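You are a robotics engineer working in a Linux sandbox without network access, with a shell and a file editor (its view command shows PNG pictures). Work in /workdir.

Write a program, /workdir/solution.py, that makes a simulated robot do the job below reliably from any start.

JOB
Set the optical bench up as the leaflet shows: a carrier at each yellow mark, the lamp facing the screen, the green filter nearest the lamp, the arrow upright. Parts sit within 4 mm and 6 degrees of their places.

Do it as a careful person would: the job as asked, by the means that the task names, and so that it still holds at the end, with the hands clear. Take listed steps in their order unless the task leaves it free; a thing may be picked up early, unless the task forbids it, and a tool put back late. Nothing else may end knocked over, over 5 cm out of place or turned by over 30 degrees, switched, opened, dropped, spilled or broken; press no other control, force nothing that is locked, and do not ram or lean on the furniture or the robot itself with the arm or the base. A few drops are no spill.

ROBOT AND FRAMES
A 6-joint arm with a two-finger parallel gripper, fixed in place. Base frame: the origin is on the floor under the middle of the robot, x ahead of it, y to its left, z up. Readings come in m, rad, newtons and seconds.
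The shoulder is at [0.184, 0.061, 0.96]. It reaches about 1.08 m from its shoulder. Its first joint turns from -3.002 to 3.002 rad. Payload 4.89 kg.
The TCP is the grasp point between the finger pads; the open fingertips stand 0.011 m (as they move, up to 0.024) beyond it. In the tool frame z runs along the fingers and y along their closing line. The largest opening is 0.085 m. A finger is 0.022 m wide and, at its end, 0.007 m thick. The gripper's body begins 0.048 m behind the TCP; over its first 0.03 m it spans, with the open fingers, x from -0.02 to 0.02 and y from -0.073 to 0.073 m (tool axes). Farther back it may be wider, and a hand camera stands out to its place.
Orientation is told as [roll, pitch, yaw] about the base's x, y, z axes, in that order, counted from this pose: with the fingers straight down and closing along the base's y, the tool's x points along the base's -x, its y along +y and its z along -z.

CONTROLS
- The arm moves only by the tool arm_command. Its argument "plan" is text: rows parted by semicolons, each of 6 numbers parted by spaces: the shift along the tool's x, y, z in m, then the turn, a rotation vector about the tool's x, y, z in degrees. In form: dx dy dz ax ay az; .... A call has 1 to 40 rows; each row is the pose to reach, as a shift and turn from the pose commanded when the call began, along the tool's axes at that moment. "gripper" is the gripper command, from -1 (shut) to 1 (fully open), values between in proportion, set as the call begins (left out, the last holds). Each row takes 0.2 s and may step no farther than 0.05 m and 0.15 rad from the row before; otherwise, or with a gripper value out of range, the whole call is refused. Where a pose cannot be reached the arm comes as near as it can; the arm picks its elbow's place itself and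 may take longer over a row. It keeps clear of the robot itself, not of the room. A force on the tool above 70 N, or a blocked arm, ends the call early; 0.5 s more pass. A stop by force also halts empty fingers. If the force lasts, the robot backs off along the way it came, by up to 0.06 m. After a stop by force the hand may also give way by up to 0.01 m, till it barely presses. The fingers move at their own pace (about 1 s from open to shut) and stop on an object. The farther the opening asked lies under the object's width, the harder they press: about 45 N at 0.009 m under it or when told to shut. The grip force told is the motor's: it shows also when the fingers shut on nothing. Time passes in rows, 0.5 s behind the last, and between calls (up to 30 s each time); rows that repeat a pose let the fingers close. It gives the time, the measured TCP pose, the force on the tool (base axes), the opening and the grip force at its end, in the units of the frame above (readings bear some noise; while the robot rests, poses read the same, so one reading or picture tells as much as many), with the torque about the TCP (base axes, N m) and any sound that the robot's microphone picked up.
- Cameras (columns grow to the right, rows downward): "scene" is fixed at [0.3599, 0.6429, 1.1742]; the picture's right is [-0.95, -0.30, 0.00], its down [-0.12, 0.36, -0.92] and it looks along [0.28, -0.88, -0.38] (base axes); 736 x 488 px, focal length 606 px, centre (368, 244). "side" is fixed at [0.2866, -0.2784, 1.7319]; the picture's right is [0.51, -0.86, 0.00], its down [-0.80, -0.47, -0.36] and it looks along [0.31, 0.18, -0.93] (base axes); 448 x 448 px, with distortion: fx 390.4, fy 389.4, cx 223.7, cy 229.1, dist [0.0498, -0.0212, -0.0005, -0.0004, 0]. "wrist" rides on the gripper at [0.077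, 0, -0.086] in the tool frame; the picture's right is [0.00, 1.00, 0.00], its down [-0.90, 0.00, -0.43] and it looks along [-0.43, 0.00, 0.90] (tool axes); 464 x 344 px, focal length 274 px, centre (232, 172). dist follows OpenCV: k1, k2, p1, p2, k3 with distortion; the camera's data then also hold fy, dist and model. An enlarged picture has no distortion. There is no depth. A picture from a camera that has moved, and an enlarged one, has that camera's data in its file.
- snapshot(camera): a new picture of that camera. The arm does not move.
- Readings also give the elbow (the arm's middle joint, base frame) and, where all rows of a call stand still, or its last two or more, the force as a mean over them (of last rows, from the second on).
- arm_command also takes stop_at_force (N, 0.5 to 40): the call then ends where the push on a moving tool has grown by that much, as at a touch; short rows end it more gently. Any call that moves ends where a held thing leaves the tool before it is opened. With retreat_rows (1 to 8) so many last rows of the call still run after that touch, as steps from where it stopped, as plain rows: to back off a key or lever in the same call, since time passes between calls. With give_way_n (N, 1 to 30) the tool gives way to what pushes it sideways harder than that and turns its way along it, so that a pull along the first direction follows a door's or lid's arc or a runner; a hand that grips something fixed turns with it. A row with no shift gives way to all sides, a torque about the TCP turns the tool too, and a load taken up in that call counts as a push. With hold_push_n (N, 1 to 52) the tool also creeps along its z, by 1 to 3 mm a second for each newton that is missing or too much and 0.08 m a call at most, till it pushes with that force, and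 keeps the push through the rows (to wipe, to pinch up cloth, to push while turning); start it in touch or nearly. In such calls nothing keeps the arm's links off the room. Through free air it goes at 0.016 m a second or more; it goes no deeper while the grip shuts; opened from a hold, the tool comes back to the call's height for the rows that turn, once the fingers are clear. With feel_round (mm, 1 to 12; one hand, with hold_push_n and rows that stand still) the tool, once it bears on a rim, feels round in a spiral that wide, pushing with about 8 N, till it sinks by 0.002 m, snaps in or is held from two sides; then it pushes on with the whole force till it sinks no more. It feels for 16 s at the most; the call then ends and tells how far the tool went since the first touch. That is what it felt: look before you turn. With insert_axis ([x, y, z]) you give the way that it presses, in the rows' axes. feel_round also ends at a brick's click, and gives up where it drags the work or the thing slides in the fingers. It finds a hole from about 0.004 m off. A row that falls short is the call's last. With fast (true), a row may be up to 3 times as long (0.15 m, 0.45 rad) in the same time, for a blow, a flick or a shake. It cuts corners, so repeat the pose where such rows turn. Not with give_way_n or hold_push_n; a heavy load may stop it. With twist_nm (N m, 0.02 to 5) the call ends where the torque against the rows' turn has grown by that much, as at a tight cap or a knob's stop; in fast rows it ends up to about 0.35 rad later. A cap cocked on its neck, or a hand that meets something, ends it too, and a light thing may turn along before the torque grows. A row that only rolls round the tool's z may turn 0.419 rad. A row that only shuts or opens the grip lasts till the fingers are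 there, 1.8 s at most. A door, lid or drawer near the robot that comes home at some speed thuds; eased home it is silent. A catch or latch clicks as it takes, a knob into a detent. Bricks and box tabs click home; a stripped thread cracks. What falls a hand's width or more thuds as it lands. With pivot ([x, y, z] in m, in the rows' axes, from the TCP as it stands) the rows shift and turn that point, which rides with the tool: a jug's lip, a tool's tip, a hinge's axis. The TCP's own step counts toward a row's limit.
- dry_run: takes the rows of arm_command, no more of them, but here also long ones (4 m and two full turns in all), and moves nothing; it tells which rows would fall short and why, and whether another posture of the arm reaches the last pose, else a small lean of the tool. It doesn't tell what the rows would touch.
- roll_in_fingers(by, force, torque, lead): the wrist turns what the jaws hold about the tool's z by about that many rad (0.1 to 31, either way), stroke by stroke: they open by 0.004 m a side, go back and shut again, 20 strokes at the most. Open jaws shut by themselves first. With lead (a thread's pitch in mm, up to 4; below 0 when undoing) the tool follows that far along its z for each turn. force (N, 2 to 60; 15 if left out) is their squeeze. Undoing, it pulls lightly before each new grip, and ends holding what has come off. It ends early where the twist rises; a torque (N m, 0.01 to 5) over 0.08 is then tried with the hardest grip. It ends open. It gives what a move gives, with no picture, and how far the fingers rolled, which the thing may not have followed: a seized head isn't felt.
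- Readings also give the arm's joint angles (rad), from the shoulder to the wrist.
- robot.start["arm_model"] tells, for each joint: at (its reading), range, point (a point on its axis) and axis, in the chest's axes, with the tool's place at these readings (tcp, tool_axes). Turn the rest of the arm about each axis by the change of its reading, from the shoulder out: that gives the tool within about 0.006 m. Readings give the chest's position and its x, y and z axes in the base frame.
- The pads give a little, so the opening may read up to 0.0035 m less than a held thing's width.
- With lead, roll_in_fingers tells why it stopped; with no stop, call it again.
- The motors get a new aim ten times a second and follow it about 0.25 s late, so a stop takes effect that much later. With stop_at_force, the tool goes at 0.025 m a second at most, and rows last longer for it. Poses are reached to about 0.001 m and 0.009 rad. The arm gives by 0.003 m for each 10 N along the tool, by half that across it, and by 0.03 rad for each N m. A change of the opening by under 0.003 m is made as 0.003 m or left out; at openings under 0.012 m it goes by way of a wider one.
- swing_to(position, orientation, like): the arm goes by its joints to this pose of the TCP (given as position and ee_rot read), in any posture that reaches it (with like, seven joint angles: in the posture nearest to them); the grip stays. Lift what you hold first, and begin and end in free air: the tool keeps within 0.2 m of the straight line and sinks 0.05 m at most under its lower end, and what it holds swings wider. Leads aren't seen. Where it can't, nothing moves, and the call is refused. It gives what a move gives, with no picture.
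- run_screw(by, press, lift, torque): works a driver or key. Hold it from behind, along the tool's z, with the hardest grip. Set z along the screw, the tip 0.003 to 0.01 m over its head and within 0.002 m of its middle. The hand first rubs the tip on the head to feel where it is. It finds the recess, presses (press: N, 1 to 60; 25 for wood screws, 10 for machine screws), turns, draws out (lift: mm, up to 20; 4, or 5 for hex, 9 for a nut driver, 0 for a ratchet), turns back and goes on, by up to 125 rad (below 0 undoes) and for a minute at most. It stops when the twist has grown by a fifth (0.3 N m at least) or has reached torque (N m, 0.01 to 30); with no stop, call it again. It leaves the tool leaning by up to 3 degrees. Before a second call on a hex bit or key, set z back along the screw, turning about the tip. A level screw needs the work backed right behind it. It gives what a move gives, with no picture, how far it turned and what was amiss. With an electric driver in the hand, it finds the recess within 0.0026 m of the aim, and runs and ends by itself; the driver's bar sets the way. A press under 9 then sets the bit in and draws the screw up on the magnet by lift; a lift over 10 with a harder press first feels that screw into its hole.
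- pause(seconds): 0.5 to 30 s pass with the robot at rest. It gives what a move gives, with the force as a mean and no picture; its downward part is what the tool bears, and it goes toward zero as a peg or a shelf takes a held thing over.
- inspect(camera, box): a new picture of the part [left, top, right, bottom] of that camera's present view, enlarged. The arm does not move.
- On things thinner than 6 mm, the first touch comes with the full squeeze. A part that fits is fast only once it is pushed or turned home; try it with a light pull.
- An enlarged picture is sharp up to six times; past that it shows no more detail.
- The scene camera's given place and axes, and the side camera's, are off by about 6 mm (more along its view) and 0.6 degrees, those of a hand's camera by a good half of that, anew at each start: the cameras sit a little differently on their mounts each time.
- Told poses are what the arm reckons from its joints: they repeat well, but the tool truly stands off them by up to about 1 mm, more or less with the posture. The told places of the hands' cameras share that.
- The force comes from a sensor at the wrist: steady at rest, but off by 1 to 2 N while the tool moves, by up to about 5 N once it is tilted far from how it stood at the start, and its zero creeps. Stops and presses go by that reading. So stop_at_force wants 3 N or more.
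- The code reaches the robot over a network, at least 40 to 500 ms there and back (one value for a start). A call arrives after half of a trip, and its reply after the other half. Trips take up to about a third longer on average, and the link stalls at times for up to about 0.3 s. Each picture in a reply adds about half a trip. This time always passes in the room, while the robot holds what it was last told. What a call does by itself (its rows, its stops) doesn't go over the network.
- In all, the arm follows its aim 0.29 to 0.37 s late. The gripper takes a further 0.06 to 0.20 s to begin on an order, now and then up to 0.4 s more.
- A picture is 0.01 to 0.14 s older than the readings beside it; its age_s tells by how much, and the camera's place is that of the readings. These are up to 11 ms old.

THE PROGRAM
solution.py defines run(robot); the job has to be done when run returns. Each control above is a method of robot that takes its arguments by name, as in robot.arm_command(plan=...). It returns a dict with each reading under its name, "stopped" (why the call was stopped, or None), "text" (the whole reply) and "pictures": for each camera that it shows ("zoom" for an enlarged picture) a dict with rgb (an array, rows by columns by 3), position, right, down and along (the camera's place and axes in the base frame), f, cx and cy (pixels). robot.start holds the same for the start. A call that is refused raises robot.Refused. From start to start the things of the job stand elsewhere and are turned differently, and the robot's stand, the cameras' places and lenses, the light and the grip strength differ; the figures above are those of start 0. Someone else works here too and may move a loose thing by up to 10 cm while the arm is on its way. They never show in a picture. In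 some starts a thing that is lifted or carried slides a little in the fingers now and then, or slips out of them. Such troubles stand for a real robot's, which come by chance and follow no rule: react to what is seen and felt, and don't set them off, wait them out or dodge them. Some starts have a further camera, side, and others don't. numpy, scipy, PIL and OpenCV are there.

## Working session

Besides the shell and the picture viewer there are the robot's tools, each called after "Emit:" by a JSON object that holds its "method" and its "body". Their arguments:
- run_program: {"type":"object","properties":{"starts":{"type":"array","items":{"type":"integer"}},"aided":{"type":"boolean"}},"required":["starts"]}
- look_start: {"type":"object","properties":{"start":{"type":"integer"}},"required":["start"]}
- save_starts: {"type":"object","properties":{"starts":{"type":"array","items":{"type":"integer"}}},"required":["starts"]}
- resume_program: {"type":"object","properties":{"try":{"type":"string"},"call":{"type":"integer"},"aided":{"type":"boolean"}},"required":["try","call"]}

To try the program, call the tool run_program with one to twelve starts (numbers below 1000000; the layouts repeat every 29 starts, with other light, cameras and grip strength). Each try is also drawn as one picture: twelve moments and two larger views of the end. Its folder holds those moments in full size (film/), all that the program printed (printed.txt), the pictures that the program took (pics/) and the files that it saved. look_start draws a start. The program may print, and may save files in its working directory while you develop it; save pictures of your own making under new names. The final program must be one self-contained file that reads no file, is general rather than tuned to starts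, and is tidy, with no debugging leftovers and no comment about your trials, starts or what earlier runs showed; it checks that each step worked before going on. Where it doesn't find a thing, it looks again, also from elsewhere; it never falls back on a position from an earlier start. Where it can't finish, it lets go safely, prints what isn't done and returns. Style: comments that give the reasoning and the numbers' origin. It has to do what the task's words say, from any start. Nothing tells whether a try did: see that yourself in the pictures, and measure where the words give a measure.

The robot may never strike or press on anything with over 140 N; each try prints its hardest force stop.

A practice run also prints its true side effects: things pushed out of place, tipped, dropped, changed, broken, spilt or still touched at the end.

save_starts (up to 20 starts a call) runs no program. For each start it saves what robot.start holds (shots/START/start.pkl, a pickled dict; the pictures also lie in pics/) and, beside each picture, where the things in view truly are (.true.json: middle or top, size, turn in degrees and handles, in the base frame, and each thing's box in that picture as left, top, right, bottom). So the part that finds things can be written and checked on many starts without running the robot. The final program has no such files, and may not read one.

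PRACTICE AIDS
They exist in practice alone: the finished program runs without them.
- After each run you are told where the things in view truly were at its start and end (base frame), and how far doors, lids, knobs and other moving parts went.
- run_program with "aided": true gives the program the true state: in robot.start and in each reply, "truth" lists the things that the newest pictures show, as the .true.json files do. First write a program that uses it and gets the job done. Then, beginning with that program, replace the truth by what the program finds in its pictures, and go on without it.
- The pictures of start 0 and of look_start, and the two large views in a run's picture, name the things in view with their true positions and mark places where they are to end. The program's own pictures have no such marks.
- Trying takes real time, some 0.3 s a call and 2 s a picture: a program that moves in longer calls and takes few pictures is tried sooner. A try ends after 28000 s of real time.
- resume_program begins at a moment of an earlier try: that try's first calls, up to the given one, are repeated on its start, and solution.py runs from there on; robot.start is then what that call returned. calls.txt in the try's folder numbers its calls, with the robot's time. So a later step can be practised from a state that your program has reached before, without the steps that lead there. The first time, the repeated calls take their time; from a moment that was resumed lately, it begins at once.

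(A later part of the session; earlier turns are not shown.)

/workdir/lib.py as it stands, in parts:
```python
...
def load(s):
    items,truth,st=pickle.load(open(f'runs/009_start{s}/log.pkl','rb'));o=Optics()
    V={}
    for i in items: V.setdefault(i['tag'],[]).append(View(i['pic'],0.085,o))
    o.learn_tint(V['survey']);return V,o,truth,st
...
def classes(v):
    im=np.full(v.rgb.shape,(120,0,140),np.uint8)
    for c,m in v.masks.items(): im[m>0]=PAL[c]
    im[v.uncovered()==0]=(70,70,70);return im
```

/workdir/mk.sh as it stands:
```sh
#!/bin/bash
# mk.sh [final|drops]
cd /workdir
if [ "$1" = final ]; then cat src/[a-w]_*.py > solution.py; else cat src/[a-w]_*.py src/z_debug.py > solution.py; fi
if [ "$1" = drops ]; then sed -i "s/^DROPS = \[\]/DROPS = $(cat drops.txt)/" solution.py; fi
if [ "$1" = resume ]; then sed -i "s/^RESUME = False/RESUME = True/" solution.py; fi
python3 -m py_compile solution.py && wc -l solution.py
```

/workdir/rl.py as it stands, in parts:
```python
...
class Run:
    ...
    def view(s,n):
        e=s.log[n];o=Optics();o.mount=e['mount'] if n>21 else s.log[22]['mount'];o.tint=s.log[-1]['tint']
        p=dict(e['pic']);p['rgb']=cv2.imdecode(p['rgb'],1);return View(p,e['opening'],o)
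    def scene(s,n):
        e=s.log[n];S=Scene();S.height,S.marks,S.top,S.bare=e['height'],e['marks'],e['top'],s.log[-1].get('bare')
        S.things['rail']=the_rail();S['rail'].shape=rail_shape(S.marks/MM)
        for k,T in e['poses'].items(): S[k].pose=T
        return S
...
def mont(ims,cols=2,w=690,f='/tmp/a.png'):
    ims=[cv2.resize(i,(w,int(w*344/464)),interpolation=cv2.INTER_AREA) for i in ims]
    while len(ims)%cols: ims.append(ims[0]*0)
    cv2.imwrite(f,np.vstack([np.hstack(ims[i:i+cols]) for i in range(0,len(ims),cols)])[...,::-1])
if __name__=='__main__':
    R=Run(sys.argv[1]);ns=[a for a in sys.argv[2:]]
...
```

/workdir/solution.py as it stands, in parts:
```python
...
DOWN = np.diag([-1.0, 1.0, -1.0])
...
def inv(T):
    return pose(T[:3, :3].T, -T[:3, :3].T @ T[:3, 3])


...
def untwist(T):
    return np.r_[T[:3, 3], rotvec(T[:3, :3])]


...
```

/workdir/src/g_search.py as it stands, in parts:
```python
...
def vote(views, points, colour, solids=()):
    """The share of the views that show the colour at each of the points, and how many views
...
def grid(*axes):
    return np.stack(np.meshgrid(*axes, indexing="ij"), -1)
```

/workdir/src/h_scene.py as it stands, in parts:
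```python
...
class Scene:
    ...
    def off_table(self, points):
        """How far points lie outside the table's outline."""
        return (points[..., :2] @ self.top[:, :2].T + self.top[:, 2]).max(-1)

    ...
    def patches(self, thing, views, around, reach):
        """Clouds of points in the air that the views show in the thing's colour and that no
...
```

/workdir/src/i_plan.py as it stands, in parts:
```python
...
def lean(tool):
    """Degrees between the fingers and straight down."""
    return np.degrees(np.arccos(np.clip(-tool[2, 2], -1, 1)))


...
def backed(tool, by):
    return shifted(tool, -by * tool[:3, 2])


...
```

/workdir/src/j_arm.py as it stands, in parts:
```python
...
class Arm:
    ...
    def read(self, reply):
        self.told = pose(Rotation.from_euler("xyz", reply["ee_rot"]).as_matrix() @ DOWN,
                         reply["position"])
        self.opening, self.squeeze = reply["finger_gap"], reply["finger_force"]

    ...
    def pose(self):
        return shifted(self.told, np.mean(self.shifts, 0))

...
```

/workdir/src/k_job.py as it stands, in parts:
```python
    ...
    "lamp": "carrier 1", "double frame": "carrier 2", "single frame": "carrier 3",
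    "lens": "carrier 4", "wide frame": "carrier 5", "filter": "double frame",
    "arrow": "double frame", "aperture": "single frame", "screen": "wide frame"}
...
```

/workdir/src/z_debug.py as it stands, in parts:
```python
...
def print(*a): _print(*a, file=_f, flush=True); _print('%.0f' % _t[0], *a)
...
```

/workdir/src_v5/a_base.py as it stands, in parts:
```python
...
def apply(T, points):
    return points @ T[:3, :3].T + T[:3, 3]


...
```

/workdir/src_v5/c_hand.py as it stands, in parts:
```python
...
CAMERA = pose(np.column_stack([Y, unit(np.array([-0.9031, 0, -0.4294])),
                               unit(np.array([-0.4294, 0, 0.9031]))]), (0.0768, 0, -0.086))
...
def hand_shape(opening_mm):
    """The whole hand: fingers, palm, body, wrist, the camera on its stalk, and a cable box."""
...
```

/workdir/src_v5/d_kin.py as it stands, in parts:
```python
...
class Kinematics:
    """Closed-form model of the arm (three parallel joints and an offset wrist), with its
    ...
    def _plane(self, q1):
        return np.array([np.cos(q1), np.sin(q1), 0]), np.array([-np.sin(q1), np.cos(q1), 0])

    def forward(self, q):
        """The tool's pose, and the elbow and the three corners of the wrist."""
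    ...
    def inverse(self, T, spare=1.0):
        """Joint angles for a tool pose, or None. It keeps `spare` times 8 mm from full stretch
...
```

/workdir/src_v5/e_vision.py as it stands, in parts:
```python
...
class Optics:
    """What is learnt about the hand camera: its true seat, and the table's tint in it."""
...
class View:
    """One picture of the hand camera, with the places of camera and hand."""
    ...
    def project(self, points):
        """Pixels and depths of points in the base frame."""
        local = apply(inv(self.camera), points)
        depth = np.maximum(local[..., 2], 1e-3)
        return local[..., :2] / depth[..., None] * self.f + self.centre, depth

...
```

```bash
cd /workdir; n=$(grep -n "was stopped on its way" runs/020_start633/log.txt | sed -n 3p | cut -d: -f1); sed -n "$((n-16)),$((n+10))p" runs/020_start633/log.txt | cut -c1-330; export OMP_NUM_THREADS=1; cat > t27.py <<'EOF'
exec(open('rl.py').read().split("if __name__")[0])
R=Run('020_start613');S=R.scene(219);t=S['wide frame'];true=np.array([0.519,0.254,0.746]);print(S.off_table(true),S.height)
V=[R.view(k) for k in range(203,220)]
c=sorted(V,key=lambda v:np.linalg.norm(v.project(true[None])[0][0]-v.size/2))[:2]
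print([(len(c),c.mean(0).round(3)) for c in S.patches(t,V,None,0)])
print(vote(V,grid(*(true[:2,None]+np.linspace(-.04,.04,9)),[0.748]).reshape(-1,3),'dark')[0].reshape(9,9).round(1))
mont([v.rgb.astype(np.uint8) for v in c]+[classes(v) for v in c])
EOF
python3 t27.py
```

```text
 821.0| 285   plan 5.8 rank 0.6 w 59 lean 40 60 room 0.008 0.008 direct +0
 823.9| 285    jaws 75.1 -> 74.8 0N [1.3, 0.7, -2.4]
 831.2| 286    fit double frame v173 q 0.87 d [-0.1 -0.6 -0.2] [ 0.  0. -0.]
 834.3| 286    fit double frame v174 q 0.80 d [ 0.2 -0.1  0.2] [-0. -0.  0.]
 834.3| 286    settle [-0.2  0.3 -0.3] [0.3 0.  0.2]
 836.4| 286    jaws 50.1 -> 58.8 34N [-0.1, 1.0, 1.5]
 844.0| 287    held v175 q 0.84 [0.  0.1 0.5] [-0.4 -0.  -0.2] 
 853.0| 288    held v176 q 0.87 [-0.   0.2  0.6] [-0.3  0.  -0.1] 
 853.0| 288    fit carrier 2 v176 q 0.77 d [-0.2  0.3  0. ] [-0.2 -0.  -0.2]
 855.9| 289    held v177 q 0.88 [-0.   0.2  0.6] [-0.3  0.  -0.1] 
 855.9| 289    fit carrier 2 v177 q 0.82 d [-0.3 -0.1  0. ] [-0.1  0.  -0.1]
 855.9| 289    settle [-0.3 -0.3 -0.1] [-0.1  0.1 -0. ]
 861.6| 289    in, short 0.0 [-0.2, 1.3, 4.4]
 862.9| 289    jaws 75.1 -> 76.0 0N [0.1, 1.6, 1.4]
 864.0| 289    STOP  [0.9, 0.7, 0.6] ["out of reach, approached as far as the arm can: row 2 (row 2: the arm would meet the robot's body; short by 0.007 m and 0.0 rad)"]
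 866.2| 290    STOP  [0.3, 1.2, 0.5] ["out of reach, approached as far as the arm can: row 1 (row 1: the arm would meet the robot's body; short by 0.005 m and 0.0 rad)"]
double frame: the arm was stopped on its way
 867.9| 291    STOP  [0.4, 1.4, 0.4] ["out of reach, approached as far as the arm can: row 2 (row 2: the arm would meet the robot's body; short by 0.004 m and 0.0 rad)"]
double frame: the arm was stopped on its way
 869.4| 291    STOP  [0.5, 1.0, 0.6] ["out of reach, approached as far as the arm can: row 1 (row 1: the arm would meet the robot's body; short by 0.005 m and 0.0 rad)"]
double frame: the arm was stopped on its way
 870.9| 292    STOP  [0.8, 0.7, 0.8] ["out of reach, approached as far as the arm can: row 1 (row 1: the arm would meet the robot's body; short by 0.006 m and 0.0 rad)"]
double frame: the arm was stopped on its way
 870.9| 292 == single frame
 872.4| 293    STOP  [0.6, 0.7, 0.8] ["out of reach, approached as far as the arm can: row 1 (row 1: the arm would meet the robot's body; short by 0.006 m and 0.0 rad)"]
single frame: the arm was stopped on its way
 873.8| 293    STOP  [0.6, 0.8, 0.7] ["out of reach, approached as far as the arm can: row 1 (row 1: the arm would meet the robot's body; short by 0.006 m and 0.0 rad)"]
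-0.04899999999999982 0.7411233807454307
[(9335, array([0.782, 0.358, 0.845])), (881, array([ 0.487, -0.783,  0.809])), (668, array([1.066, 0.144, 0.885])), (589, array([ 1.075, -0.64 ,  0.799])), (267, array([ 0.68 , -0.014,  0.838])), (185, array([0.466, 0.156, 0.762])), (178, array([ 1.041, -0.564,  0.782])), (70, array([ 0.466, -0.539,  0.759])), (67, array([ 0.466, -0.05 ,  0.755])), (55, array([ 0.718, -0.372,  0.747]))]
[[0.  0.  0.  0.  0.  0.  0.  0.  0. ]
 [0.  0.  0.  0.  0.  0.  0.  0.  0. ]
 [0.  0.  0.  0.2 0.  0.  0.  0.  0. ]
 [0.  0.  0.  0.2 0.  0.  0.  0.  0. ]
 [0.5 0.2 0.2 0.2 0.  0.  0.  0.  0.7]
 [0.8 0.  0.  0.  0.  0.  0.  0.  0.7]
 [0.2 0.  0.  0.  0.  0.  0.  0.  0.3]
 [0.8 0.  0.  0.  0.  0.  0.  0.  0.7]
 [0.8 0.2 0.  0.  0.  0.  0.  0.  0. ]]
```

View /tmp/a.png

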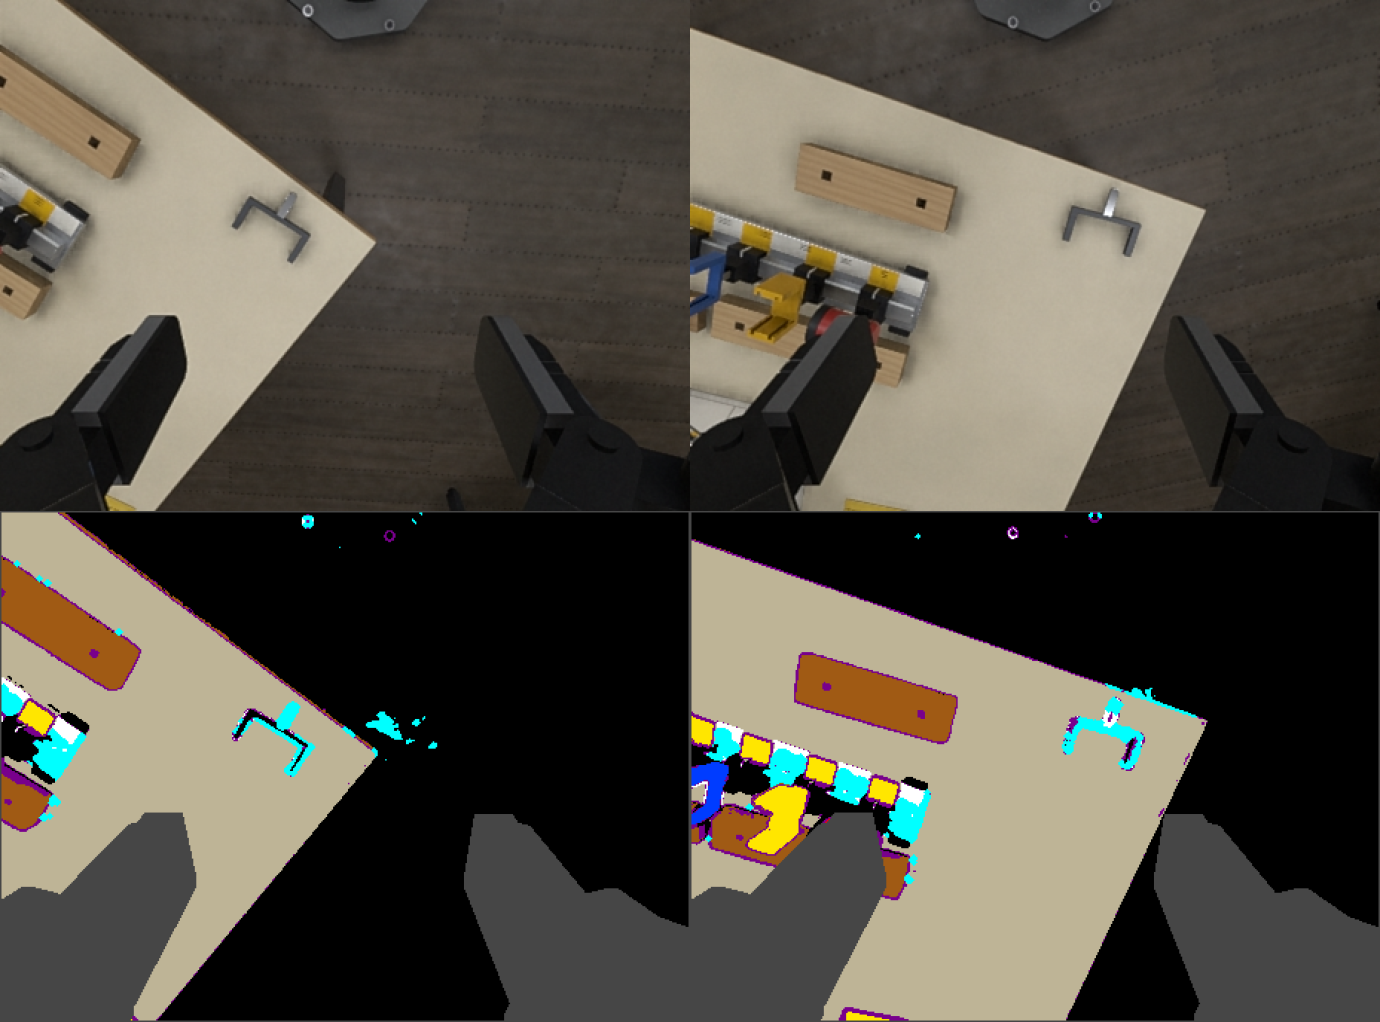

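```bash
cd /workdir; cat src/d_kin.py; grep -n "" runs/020_start633/calls.txt | sed -n '395,412p' | cut -c1-200; grep -l "meet the robot" runs/*/log.txt; grep -h "out of reach" runs/0{13,14,16,18,19}*/log.txt | cut -c1-220 | head
```

```text
# ---------------------------------------------------------------- the arm's kinematics

class Kinematics:
    """Closed-form model of the arm (three parallel joints and an offset wrist), with its
    lengths taken from arm_model. Only the posture of the start is used: elbow up."""

    def __init__(self, start):
        model = start["arm_model"]
        real = [i for i, axis in enumerate(model["axis"]) if any(axis)]
        point = np.array(model["point"])[real] + start["chest position"]
        across = np.array(model["axis"][real[1]])
        self.real = real
        self.limits = np.array(model["range"])[real]
        self.base = point[0]
        self.offsets = (point[1:5] - point[0]) @ across
        flat = point - np.outer((point - point[0]) @ across, across)
        self.upper = np.linalg.norm(flat[2] - flat[1])
        self.fore = np.linalg.norm(flat[3] - flat[2])
        self.link = abs((point[5] - point[4]) @ model["axis"][real[4]])
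        tcp = np.array(model["tcp"]) + start["chest position"]
        self.hand = (tcp - point[4]) @ model["axis"][real[5]]

    def _plane(self, q1):
        return np.array([np.cos(q1), np.sin(q1), 0]), np.array([-np.sin(q1), np.cos(q1), 0])

    def forward(self, q):
        """The tool's pose, and the elbow and the three corners of the wrist."""
        out, across = self._plane(q[0])
        pitch = q[1] + q[2] - q[3]
        elbow = self.base + self.upper * (np.sin(q[1]) * out + np.cos(q[1]) * Z)
        first = elbow + self.fore * (np.sin(q[1] + q[2]) * out + np.cos(q[1] + q[2]) * Z)
        second = first + self.offsets[3] * across
        link = np.cos(pitch) * out - np.sin(pitch) * Z
        third = second + self.link * link
        z = (-np.cos(pitch) * Z - np.sin(pitch) * out) * np.sin(q[4]) + across * np.cos(q[4])
        x = -link * np.cos(q[5]) - np.cross(z, link) * np.sin(q[5])
        tool = pose(np.column_stack([x, np.cross(z, x), z]), third + self.hand * z)
        return tool, np.array([elbow, first, second, third])

    def inverse(self, T, spare=1.0):
        """Joint angles for a tool pose, or None. It keeps `spare` times 8 mm from full stretch
        and 0.06 rad from the joints' ends, and some 20 degrees from the wrist's singular line."""
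        x, z = T[:3, 0], T[:3, 2]
        wrist = T[:3, 3] - self.hand * z - self.base
        radius = np.hypot(wrist[0], wrist[1])
        if radius < 2 * self.offsets[3]:
            return None
        q1 = np.arctan2(wrist[1], wrist[0]) - np.arcsin(self.offsets[3] / radius)
        out, across = self._plane(q1)
        if abs(z @ across) > np.cos(np.radians(15 + 5 * spare)):
            return None
        pitch = np.arctan2(-z @ out, -z[2])
        a = wrist @ out - self.link * np.cos(pitch)
        b = wrist[2] + self.link * np.sin(pitch)
        span = np.hypot(a, b)
        if not 0.25 < span < self.upper + self.fore - 0.008 * spare:
            return None
        q3 = np.arccos((span**2 - self.upper**2 - self.fore**2) / (2 * self.upper * self.fore))
        q2 = np.arctan2(a, b) - np.arctan2(self.fore * np.sin(q3),
                                           self.upper + self.fore * np.cos(q3))
        link = np.cos(pitch) * out - np.sin(pitch) * Z
        q6 = np.arctan2(-x @ np.cross(z, link), -x @ link)
        q = np.array([q1, q2, q3, q2 + q3 - pitch, np.arccos(z @ across), q6])
        inside = (q > self.limits[:, 0] + 0.06 * spare) & (q < self.limits[:, 1] - 0.06 * spare)
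        return q if inside.all() else None

395:395 831.2 s arm_command
396:396 831.3 s inspect
397:397 834.3 s arm_command
398:398 834.3 s inspect
399:399 836.4 s arm_command
400:400 844.0 s arm_command
401:401 844.0 s inspect
402:402 853.0 s arm_command
403:403 853.1 s inspect
404:404 855.9 s arm_command
405:405 856.0 s inspect
406:406 861.6 s arm_command
407:407 862.9 s arm_command
408:408 864.0 s arm_command
409:409 866.2 s arm_command
410:410 867.9 s arm_command
411:411 869.4 s arm_command
412:412 870.9 s arm_command
runs/020_start633/log.txt
```

View /workdir/runs/020_start633/film.png

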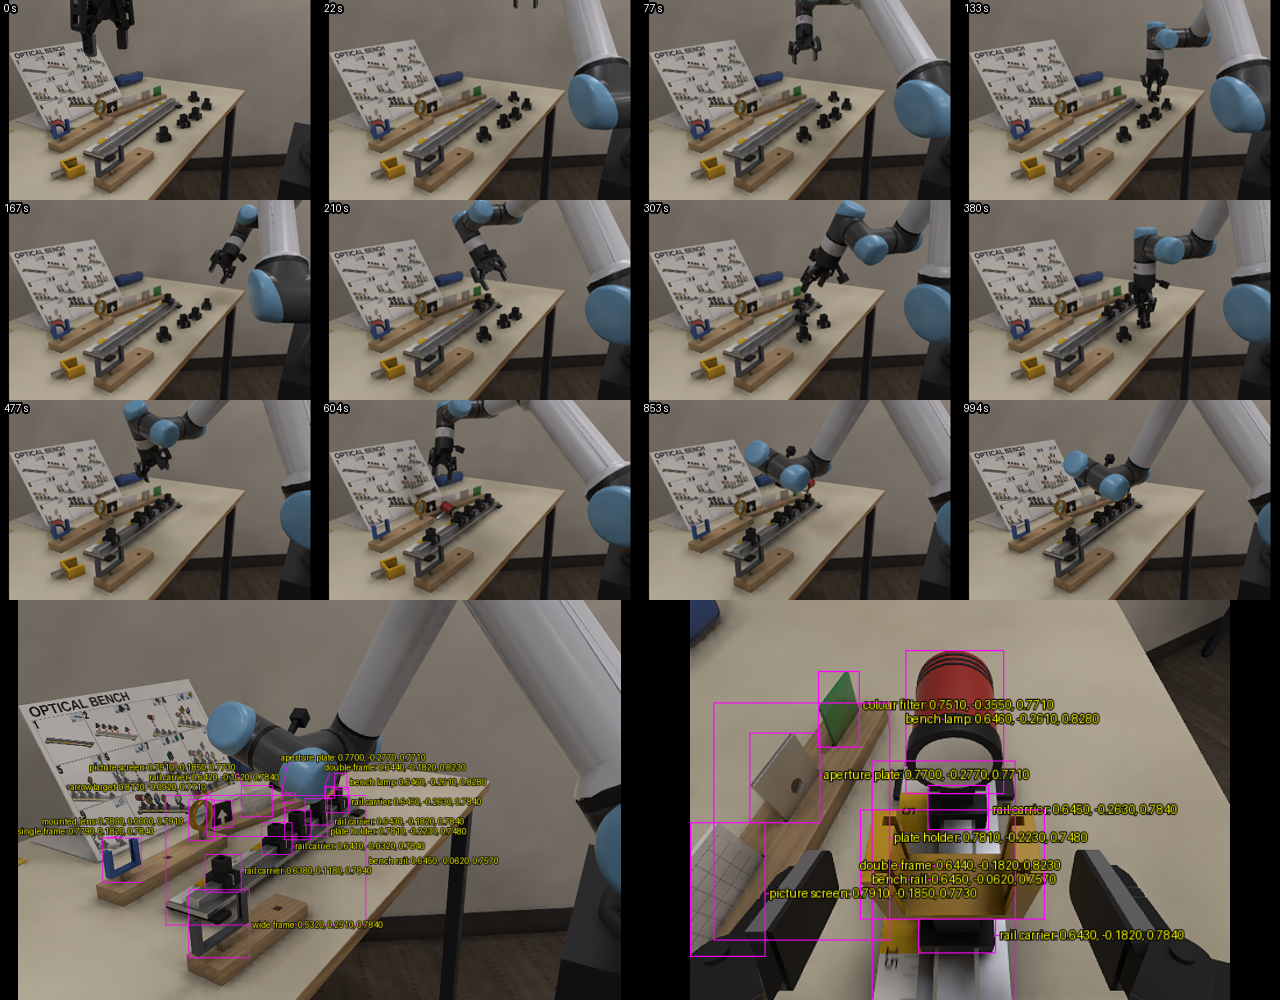

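```bash
cd /workdir; export OMP_NUM_THREADS=1; cat > t27.py <<'EOF'
exec(open('rl.py').read().split("if __name__")[0])
R=Run('020_start633');K=Kinematics(R.log[-1]['start']);print(K.limits,K.upper,K.fore,K.link,K.hand,K.offsets,K.base)
T=R.view(177).tool
for U in T,backed(T,0.012):
    q=K.inverse(U);print(q,np.degrees(q).round(0),K.forward(q)[1],U[:3,3],(U@CAMERA)[:3,3])
Q=[]
for d in sorted(glob.glob('runs/0[12]*_start*'))[-22:]:
    try: R=Run(d)
    except Exception: continue
    if 'start' not in R.log[-1]: continue
    K=Kinematics(R.log[-1]['start'])
    for e in R.log:
        p=e['pic'];C=pose(np.array([p['right'],p['down'],p['along']]).T,p['position'])
        q=K.inverse(View(dict(p,rgb=np.zeros((344,464,3),np.uint8)),0.085,Optics()).tool,0) if e['n']%3==0 else None
        if q is not None: Q.append(q)
Q=np.degrees(Q);print(np.percentile(Q,[0,1,10,50,90,99,100],axis=0).round(0))
EOF
python3 t27.py; cat src/c_hand.py
```

```text
[[-2.9671  2.9671]
 [-1.6581  1.9548]
 [ 0.0349  2.8623]
 [-1.1519  4.7648]
 [-2.9671  2.9671]
 [-3.0543  3.0543]] 0.4250463844409904 0.39207638284516116 0.09999995 0.2420307500000002 [0.138 0.007 0.007 0.134] [0.0599 0.0001 0.9598]
[-0.1707  0.6645  1.9242  2.9069  2.5881 -1.9366] [ -10.   38.  110.  167.  148. -111.] [[ 0.3182 -0.0444  1.2944]
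 [ 0.5211 -0.0794  0.9608]
 [ 0.5439  0.0526  0.9608]
 [ 0.6375  0.0365  0.9921]] [ 0.6417 -0.1732  0.8712] [ 0.6407 -0.137   0.9807]
[-0.1525  0.6456  1.9248  2.8605  2.5935 -1.9035] [  -9.   37.  110.  164.  149. -109.] [[ 0.3127 -0.0388  1.2993]
 [ 0.5222 -0.071   0.9694]
 [ 0.5425  0.0615  0.9694]
 [ 0.6372  0.0469  0.998 ]] [ 0.6415 -0.1628  0.8772] [ 0.6405 -0.1266  0.9867]
[[ -84.  -17.    9.   43.   32. -163.]
 [ -73.   -8.   25.   56.   45. -109.]
 [ -54.    0.   31.   68.   62.  -44.]
 [ -22.   35.   70.   88.   90.  -11.]
 [  11.   58.  115.  156.  120.   27.]
 [  30.   68.  137.  184.  133.  119.]
 [  45.   79.  144.  234.  149.  171.]]

# ---------------------------------------------------------------- the hand

# The hand camera in the tool frame, as built; its true seat is measured at each start.
CAMERA = pose(np.column_stack([Y, unit(np.array([-0.9031, 0, -0.4294])),
                               unit(np.array([-0.4294, 0, 0.9031]))]), (0.0768, 0, -0.086))
FULL_OPENING = 0.085


def fingertip(opening):
    """How far the fingertips stand beyond the TCP. The fingers swing on links 57.5 mm long,
    which gives the stated 11 mm when open and 24 mm when shut."""
    return np.sqrt(0.0575**2 - (0.037 - (FULL_OPENING - opening) / 2)**2) - 0.033


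@functools.lru_cache(maxsize=None)
def finger_pieces(opening):
    """Pads, finger bones and links at an opening, in the tool frame."""
    y, z = opening / 2 / MM, fingertip(opening) / MM

    def slab(half_width, section, side):
        return Piece([(x, side * a, b) for x in (-half_width, half_width) for a, b in section])

    knuckle = 55.5 + 6.6 * opening / FULL_OPENING, -64 - 24 * opening / FULL_OPENING
    pieces = []
    for side in (1, -1):
        pieces += [
            slab(11, [(y, z), (y + 7, z), (y + 7, z - 38), (y, z - 38)], side),
            slab(9, [(y + 7, z - 1), (y + 11, z - 3), (y + 14, z - 38), (y + 7, z - 38)], side),
            slab(14, [(y + 1, z - 38), (y + 14, z - 36), (y + 31, z - 47), (y + 30, z - 57),
                      (y + 1, z - 50)], side),
            slab(20, [(y + 1, z - 42), (y + 11, z - 39), (y + 15, z - 48), (20, -82), (6, -76)],
                 side),
            slab(12, [(y + 19, z - 51), (y + 31, z - 47), (knuckle[0] + 11, knuckle[1]),
                      (knuckle[0] - 6, knuckle[1] - 6)], side)]
    return pieces



@functools.lru_cache(maxsize=None)
def hand_shape(opening_mm):
    """The whole hand: fingers, palm, body, wrist, the camera on its stalk, and a cable box."""
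    def column(radius, low, high):
        return Piece([(x, y, z) for x, _, y in circle(radius, 0, 0, 12) for z in (low, high)])

    body = [block(20, 40, (-78, -48)), column(42, -150, -72), column(48, -300, -135),
            block((66, 104), 17, (-120, -79)), block((35, 70), 8, (-140, -105)),
            block((-60, -35), 24, (-122, -76))]
    return Shape(finger_pieces(opening_mm * MM) + body, step=4 * MM)
```

```bash
cd /workdir; cat src/[a-d]_*.py > solution.py; cat >> solution.py <<'EOF'

def run(robot):
    import pickle
    K = Kinematics(robot.start); rng = np.random.default_rng(0)
    T0 = pose(Rotation.from_euler("xyz", robot.start["ee_rot"]).as_matrix() @ DOWN, robot.start["position"])
    q0 = K.inverse(T0); out = []
    for k in range(420):
        q = np.radians([rng.uniform(-60, 10), rng.uniform(0, 50), rng.uniform(40, 150), rng.uniform(20, 245), rng.choice([rng.uniform(20, 160), rng.uniform(120, 160)]), rng.uniform(-170, 170)])
        qs = [q0 + (q - q0) * s for s in np.linspace(0, 1, 21)[1:]]
        rows = [untwist(inv(T0) @ K.forward(a)[0]) for a in qs]
        plan = "; ".join(" ".join(f"{v:.5f}" for v in (*row[:3], *np.degrees(row[3:]))) for row in rows)
        try: r = robot.dry_run(plan=plan)
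        except robot.Refused as e: r = {"text": "REF " + str(e)}
        out.append((qs, r["text"]))
        if k < 8: print(np.degrees(q).round(0), r["text"][:500], list(r))
    pickle.dump((out, {k: v for k, v in robot.start.items() if k != "pictures"}), open("dry.pkl", "wb"))
EOF
```

```text
(no output)
```

Emit:
{"method": "run_program", "body": {"starts": [633]}}

```text
start 633: the program ran to its end; ended at 24 s after 420 calls; force stops 0; side effects: none; picture: runs/021_start633/film.png
truly, at the start (base frame, m): bench rail middle [0.645, -0.062, 0.757], turned 91.0 degrees; rail carrier middle [0.527, -0.01, 0.762], turned 141.0 degrees; rail carrier middle [0.514, -0.136, 0.762], turned 53.0 degrees; rail carrier middle [0.504, -0.221, 0.762], turned -96.0 degrees; rail carrier middle [0.502, -0.342, 0.762], turned 105.0 degrees; rail carrier middle [0.588, -0.407, 0.762], turned 140.0 degrees; single frame middle [0.779, 0.182, 0.784], turned -90.0 degrees; bench lamp middle [0.853, 0.109, 0.756], turned -123.0 degrees; mounted lens middle [0.78, 0.0, 0.791], turned -90.0 degrees; wide frame middle [0.532, 0.251, 0.784], turned -94.0 degrees; double frame middle [0.656, 0.283, 0.754], turned -22.0 degrees; arrow target middle [0.802, -0.09, 0.771], turned -102.0 degrees; picture screen middle [0.783, -0.183, 0.773], turned -102.0 degrees; aperture plate middle [0.764, -0.276, 0.771], turned -102.0 degrees; colour filter middle [0.749, -0.355, 0.771], turned -102.0 degrees; post holder middle [0.528, 0.195, 0.752], turned -94.0 degrees
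truly, at the end (base frame, m): bench rail middle [0.645, -0.062, 0.757], turned 91.0 degrees; rail carrier middle [0.527, -0.01, 0.762], turned 141.0 degrees; rail carrier middle [0.514, -0.136, 0.762], turned 53.0 degrees; rail carrier middle [0.504, -0.221, 0.762], turned -96.0 degrees; rail carrier middle [0.502, -0.342, 0.762], turned 105.0 degrees; rail carrier middle [0.588, -0.407, 0.762], turned 140.0 degrees; single frame middle [0.779, 0.182, 0.784], turned -90.0 degrees; bench lamp middle [0.853, 0.109, 0.756], turned -123.0 degrees; mounted lens middle [0.78, 0.0, 0.791], turned -90.0 degrees; wide frame middle [0.532, 0.251, 0.784], turned -94.0 degrees; double frame middle [0.656, 0.283, 0.754], turned -22.0 degrees; arrow target middle [0.802, -0.09, 0.771], turned -102.0 degrees; picture screen middle [0.783, -0.183, 0.773], turned -102.0 degrees; aperture plate middle [0.764, -0.276, 0.771], turned -102.0 degrees; colour filter middle [0.749, -0.355, 0.771], turned -102.0 degrees; post holder middle [0.528, 0.195, 0.752], turned -94.0 degrees
[-15.  13.  45.  24. 157.  78.] would fall short: row 18, 19, 20 (row 18: the arm would meet the robot's body; short by 0.011 m and 0.035 rad; no clear posture reaches the last pose from here; it does with the tool turned by [-0.14, 0.14, -0.157] rad about the base axes) ['stopped', 'text', 'would fall short', 'pictures']
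[-22.  47. 130.  21. 121.  78.] every row is in reach ['stopped', 'text', 'every row is in reach', 'pictures']
[-48.  43. 100.  87.  79.  58.] every row is in reach ['stopped', 'text', 'every row is in reach', 'pictures']
[-15.  31.  82. 244. 157.  51.] would fall short: row 19, 20 (row 19: the arm would meet the robot's body; short by 0.033 m and 0.157 rad; no clear posture reaches the last pose from here; it does with the tool turned by [0.175, 0.052, 0.175] rad about the base axes) ['stopped', 'text', 'would fall short', 'pictures']
[-12.  19.  55. 182.  94. 132.] every row is in reach ['stopped', 'text', 'every row is in reach', 'pictures']
[  5.  18. 103.  92. 103. -37.] every row is in reach ['stopped', 'text', 'every row is in reach', 'pictures']
[  2.  11. 109.  39. 137. 128.] every row is in reach ['stopped', 'text', 'every row is in reach', 'pictures']
[ -56.   17.   57.  121.  131. -152.] every row is in reach ['stopped', 'text', 'every row is in reach', 'pictures']
```

```bash
cd /workdir; ./mk.sh; export OMP_NUM_THREADS=1; cat > t29.py <<'EOF'
exec(open('rl.py').read().split("if __name__")[0])
import re
out,st=pickle.load(open('runs/021_start633/dry.pkl','rb'));K=Kinematics(st)
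good,bad=[],[];C=collections.Counter()
for qs,t in out:
    m=re.match(r'would fall short: row (\d+).*?\(row \d+: (.*?);',t)
    C[m[2] if m else t[:30]]+=1
    if m and 'body' in m[2]: k=int(m[1])-1;bad.append(qs[k]);good+=qs[:k]
    elif m: good+=qs[:int(m[1])-1]
    elif 'every' in t: good+=qs
print(C);good,bad=np.array(good),np.array(bad)
h=hand_shape(85)
def gaps(q):
    T,p=K.forward(q);across=K._plane(q[0])[1]
    fore=p[0]+np.linspace(0,1,20)[:,None]*(p[1]-p[0])+0.007*across
    up=K.base+np.linspace(0,1,20)[:,None]*(p[0]-K.base)+0.138*across
    P=apply(T,h.probes[::3]);
    from scipy.spatial.distance import cdist
    return cdist(fore,P).min(),cdist(up,P).min(),cdist(p[1:2],P).min()
if __name__=='__main__':
  for q in bad[np.argsort(bad[:,4])]: print(np.degrees(q).round(0),(1000*np.array(gaps(q))).round(0))
  G=good[(good[:,4]>2)|(good[:,2]>2.3)];g=np.array([gaps(q) for q in G])
  print(len(G),np.percentile(g,[0,.5,2,10],axis=0).round(3))
EOF
python3 t29.py
```

```text
2376 solution.py
Counter({'every row is in reach': 328, "the arm would meet the robot's body": 56, 'joint 3 at its end (1 is at the shoulder)': 26, 'joint 6 at its end (1 is at the shoulder)': 9, "the arm can't take that pose from this posture": 1})
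[-43.  47. 143.  25.  34. -90.] [88. 58. 93.]
[  5.  37. 123.  44.  38. 113.] [ 89. 215.  94.]
[-35.  25. 125.  78.  64. 136.] [103. 237. 108.]
[  5.   4. 139.  66.  70. -34.] [109.  84. 114.]
[-32.  20. 134.  60.  77. -37.] [112.  82. 118.]
[-37.  25. 132.  62.  87.  88.] [114.  72. 119.]
[-41.   8. 134.  62. 102.  -4.] [113.  68. 117.]
[-11.  17. 137.  67. 104. -16.] [110.  66. 116.]
[-13.  28. 142. 110. 115. 109.] [104. 189. 110.]
[  7.  31. 132.  59. 116. 104.] [103. 125. 108.]
[-22.   2. 136.  52. 119.  80.] [101.  93. 106.]
[-34.  28. 133.  49. 120. -37.] [69. 96. 74.]
[-27.  17. 134.  46. 120.  94.] [100.  94. 105.]
[-59.   7. 130.  33. 123.  85.] [ 92.  97. 103.]
[-45.  41. 122. 239. 125. 116.] [ 83. 213.  96.]
[   6.   28.  141.   96.  127. -111.] [ 94. 184.  98.]
[-43.  18. 136.  37. 132. 103.] [83. 76. 84.]
[-39.   2. 140.  33. 133. 129.] [76. 59. 84.]
[-29.  11. 138.  64. 135. 161.] [ 78. 136.  79.]
[-31.  27. 146. 115. 136. 144.] [ 79. 208.  80.]
[-16.  19. 136.  40. 136.  66.] [79. 98. 86.]
[  -8.   30.   99.  121.  146. -115.] [ 71. 422.  69.]
[ -41.   34.  132.  121.  147. -136.] [ 68. 328.  65.]
[ -34.   19.  141.  121.  147. -131.] [ 68. 270.  66.]
[-29.  16. 133. 155. 147.  57.] [ 68. 323.  66.]
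[  9.   5.  90. 108. 147.  47.] [ 70. 434.  67.]
[-37.  38. 125. 160. 147.  75.] [ 69. 343.  68.]
[-20.  43. 134. 220. 147. 139.] [ 62. 220.  64.]
[ -48.   29.   71.  106.  147. -118.] [ 68. 438.  66.]
[ -25.   41.   79.  111.  148. -146.] [ 69. 433.  66.]
[-32.  27.  96. 158. 148.  60.] [ 67. 372.  64.]
[ -35.   32.   81.   96.  148. -133.] [ 66. 443.  63.]
[ -59.   18.   49.  167.  148. -127.] [ 66. 357.  64.]
[-15.  18. 134. 139. 149. -99.] [ 71. 331.  70.]
[-29.   1. 114. 202. 149. 101.] [ 67. 291.  67.]
[  5.  28.  53. 142. 149. -95.] [ 71. 396.  71.]
[   1.   41.  122.   98.  149. -116.] [ 65. 349.  63.]
[-12.  12.  50.  31. 150.  72.] [ 59. 323.  61.]
[ -8.  12.  94. 191. 150.  52.] [ 64. 316.  61.]
[ -35.   37.   77.   98.  150. -117.] [ 64. 442.  61.]
[-56.  35.  81.  80. 150.  42.] [ 67. 405.  64.]
[ -6.  50.  99.  21. 150. -87.] [ 53. 296.  73.]
[-13.   1. 128. 156. 150. -93.] [ 70. 338.  71.]
[ -5.  21. 121. 180. 150.  78.] [ 64. 322.  62.]
[-14.  23. 128. 160. 151.  86.] [ 68. 333.  67.]
[-31.  10.  86. 118. 151. -98.] [ 67. 428.  65.]
[ -22.    4.   78.  147.  151. -103.] [ 64. 390.  63.]
[-47.  11. 103. 108. 152.  29.] [ 68. 403.  68.]
[  2.   3.  83. 115. 152.  86.] [ 66. 431.  64.]
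[-23.   5. 121.  49. 152.  49.] [ 63. 229.  59.]
[ -44.   41.   86.  213.  152. -121.] [ 60. 281.  57.]
[-36.  36.  83. 216. 153.  50.] [ 62. 277.  59.]
[-31.  24. 122. 214. 153. 106.] [ 55. 262.  61.]
[-13.  29.  83. 237. 154.  50.] [ 51. 253.  57.]
[ -18.   42.  115.   43.  155. -115.] [ 57. 291.  54.]
[  -2.   16.  113.  216.  156. -148.] [ 60. 274.  60.]
2666 [[0.011 0.067 0.01 ]
 [0.019 0.098 0.02 ]
 [0.032 0.136 0.032]
 [0.055 0.247 0.056]]
```

```bash
cd /workdir; export OMP_NUM_THREADS=1; cat > t30.py <<'EOF'
exec(open('t29.py').read().split("if __name__=='__main__':\n  for q in bad")[0])
def info(q):
    T,p=K.forward(q);r=lambda x:np.linalg.norm((x-K.base)[:2]);return np.degrees(q).round(0),'rT %.2f z %.2f r3 %.2f lean %.0f span %.2f'%(r(T[:3,3]),T[2,3],r(p[3]),lean(T),np.linalg.norm(p[1]-K.base))
for q in bad[bad[:,4]<np.radians(143)]: print(*info(q))
print()
for qs,t in out:
    m=re.match(r'would fall short: row (\d+).*?\(row \d+: (.*?);',t)
    if m and 'body' not in m[2]: print(*info(qs[int(m[1])-1]),m[2][:12])
EOF
python3 t30.py
```

```text
Counter({'every row is in reach': 328, "the arm would meet the robot's body": 56, 'joint 3 at its end (1 is at the shoulder)': 26, 'joint 6 at its end (1 is at the shoulder)': 9, "the arm can't take that pose from this posture": 1})
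[-16.  19. 136.  40. 136.  66.] rT 0.12 z 0.99 r3 0.30 lean 107 span 0.31
[-43.  18. 136.  37. 132. 103.] rT 0.10 z 1.01 r3 0.29 lean 110 span 0.31
[  7.  31. 132.  59. 116. 104.] rT 0.10 z 0.91 r3 0.34 lean 103 span 0.33
[-31.  27. 146. 115. 136. 144.] rT 0.16 z 0.77 r3 0.32 lean 68 span 0.24
[-27.  17. 134.  46. 120.  94.] rT 0.09 z 0.98 r3 0.32 lean 102 span 0.32
[-37.  25. 132.  62.  87.  88.] rT 0.17 z 0.90 r3 0.35 lean 95 span 0.33
[   6.   28.  141.   96.  127. -111.] rT 0.12 z 0.80 r3 0.33 lean 77 span 0.27
[-22.   2. 136.  52. 119.  80.] rT 0.08 z 0.98 r3 0.32 lean 86 span 0.31
[-43.  47. 143.  25.  34. -90.] rT 0.35 z 0.97 r3 0.20 lean 123 span 0.26
[-32.  20. 134.  60.  77. -37.] rT 0.20 z 0.92 r3 0.34 lean 93 span 0.32
[  5.   4. 139.  66.  70. -34.] rT 0.22 z 0.92 r3 0.32 lean 78 span 0.29
[-35.  25. 125.  78.  64. 136.] rT 0.31 z 0.84 r3 0.43 lean 73 span 0.38
[-13.  28. 142. 110. 115. 109.] rT 0.13 z 0.75 r3 0.35 lean 63 span 0.27
[-45.  41. 122. 239. 125. 116.] rT 0.61 z 0.95 r3 0.44 lean 79 span 0.40
[-34.  28. 133.  49. 120. -37.] rT 0.10 z 0.95 r3 0.32 lean 109 span 0.33
[-11.  17. 137.  67. 104. -16.] rT 0.10 z 0.90 r3 0.33 lean 87 span 0.30
[-39.   2. 140.  33. 133. 129.] rT 0.06 z 1.04 r3 0.26 lean 103 span 0.28
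[-59.   7. 130.  33. 123.  85.] rT 0.10 z 1.05 r3 0.32 lean 101 span 0.35
[-29.  11. 138.  64. 135. 161.] rT 0.13 z 0.93 r3 0.32 lean 86 span 0.29
[-41.   8. 134.  62. 102.  -4.] rT 0.12 z 0.93 r3 0.35 lean 80 span 0.32
[  5.  37. 123.  44.  38. 113.] rT 0.39 z 0.91 r3 0.37 lean 106 span 0.39

[-24.   9.  57. 143. 138. 131.] rT 0.60 z 1.60 r3 0.46 lean 81 span 0.72 joint 3 at i
[  8.  39.  53. 191. 144. 132.] rT 0.79 z 1.40 r3 0.66 lean 96 span 0.73 joint 3 at i
[  0.  12.  56. 171. 127. 139.] rT 0.62 z 1.66 r3 0.45 lean 100 span 0.72 joint 3 at i
[-21.  29.  61. 138.  93. 164.] rT 0.85 z 1.24 r3 0.68 lean 48 span 0.70 joint 3 at i
[-30.  44.  50. 179. 152. 101.] rT 0.81 z 1.33 r3 0.71 lean 88 span 0.74 joint 3 at i
[  3.  29.  44. 180. 153. 107.] rT 0.67 z 1.57 r3 0.57 lean 97 span 0.76 joint 3 at i
[-25.  42.  40. 170. 133. 121.] rT 0.86 z 1.42 r3 0.69 lean 88 span 0.77 joint 3 at i
[-16.   4.  68. 196. 135. 102.] rT 0.50 z 1.68 r3 0.38 lean 113 span 0.68 joint 3 at i
[-16.  20.  73. 184. 141. 124.] rT 0.69 z 1.44 r3 0.55 lean 91 span 0.66 joint 3 at i
[-49.  37.  45.  74. 139. 141.] rT 0.72 z 1.19 r3 0.75 lean 50 span 0.76 joint 3 at i
[-51.  43.  97. 187. 129. 118.] rT 0.75 z 0.91 r3 0.62 lean 58 span 0.54 joint 6 at i
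[ -8.  41.  47. 150. 148. 143.] rT 0.83 z 1.32 r3 0.73 lean 76 span 0.75 joint 3 at i
[-16.   1.  70. 225. 122.  86.] rT 0.38 z 1.74 r3 0.32 lean 140 span 0.67 joint 3 at i
[ -11.    1.   57.  197.   68. -143.] rT 0.47 z 1.83 r3 0.30 lean 134 span 0.72 joint 3 at i
[   2.   42.   93.   31.  122. -149.] rT 0.34 z 0.95 r3 0.56 lean 101 span 0.56 joint 6 at i
[-22.  23. 112.  61.  68. 146.] rT 0.34 z 0.92 r3 0.49 lean 75 span 0.46 joint 6 at i
[-23.  29.  75.  59.  54. 144.] rT 0.59 z 1.03 r3 0.67 lean 56 span 0.65 joint 6 at i
[-36.  41.  47. 227. 125.  73.] rT 0.72 z 1.51 r3 0.61 lean 128 span 0.75 joint 3 at i
[  3.  33.  79. 210. 133. 143.] rT 0.75 z 1.30 r3 0.59 lean 96 span 0.63 joint 3 at i
[  6.   5.  70. 206. 123. 139.] rT 0.50 z 1.69 r3 0.38 lean 123 span 0.67 joint 3 at i
[-37.  30.  62. 123. 149. 131.] rT 0.76 z 1.26 r3 0.70 lean 64 span 0.70 joint 3 at i
[-15.  29.  83.  26.  83. 161.] rT 0.37 z 1.07 r3 0.59 lean 86 span 0.61 joint 6 at i
[-55.  18.  76.  41. 140. 155.] rT 0.46 z 1.16 r3 0.60 lean 67 span 0.65 joint 6 at i
[-33.  21.  75.  65.  52. 137.] rT 0.60 z 1.11 r3 0.64 lean 47 span 0.65 joint 6 at i
[-27.  21.  46.  70. 123. 160.] rT 0.62 z 1.32 r3 0.62 lean 33 span 0.75 joint 3 at i
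[  -0.    6.   57.  164.   52. -136.] rT 0.63 z 1.69 r3 0.40 lean 99 span 0.72 joint 3 at i
[ -8.   1.  89. 208. 128. 121.] rT 0.52 z 1.56 r3 0.38 lean 112 span 0.58 joint 3 at i
[-28.   6.  75. 195. 133. 109.] rT 0.55 z 1.62 r3 0.41 lean 108 span 0.65 joint 3 at i
[-31.   4.  83. 200. 145.  74.] rT 0.51 z 1.55 r3 0.41 lean 103 span 0.61 joint 3 at i
[-20.  22.  72. 156. 144. 132.] rT 0.73 z 1.34 r3 0.62 lean 74 span 0.66 joint 3 at i
[-55.   3.  68. 119.  94. 131.] rT 0.65 z 1.42 r3 0.48 lean 48 span 0.68 joint 3 at i
[-44.  15.  85. 199. 124. 106.] rT 0.68 z 1.43 r3 0.50 lean 97 span 0.60 joint 3 at i
[-22.  19.  66. 137. 137. 142.] rT 0.72 z 1.38 r3 0.60 lean 65 span 0.68 joint 3 at i
[-52.  33. 131. 208. 129. 120.] rT 0.55 z 0.87 r3 0.43 lean 56 span 0.34 joint 6 at i
[  8.   3.  56. 231. 131.  36.] rT 0.29 z 1.78 r3 0.29 lean 138 span 0.72 the arm can'
[-19.   7. 131.  86.  26. 128.] rT 0.46 z 0.95 r3 0.40 lean 74 span 0.34 joint 6 at i
```

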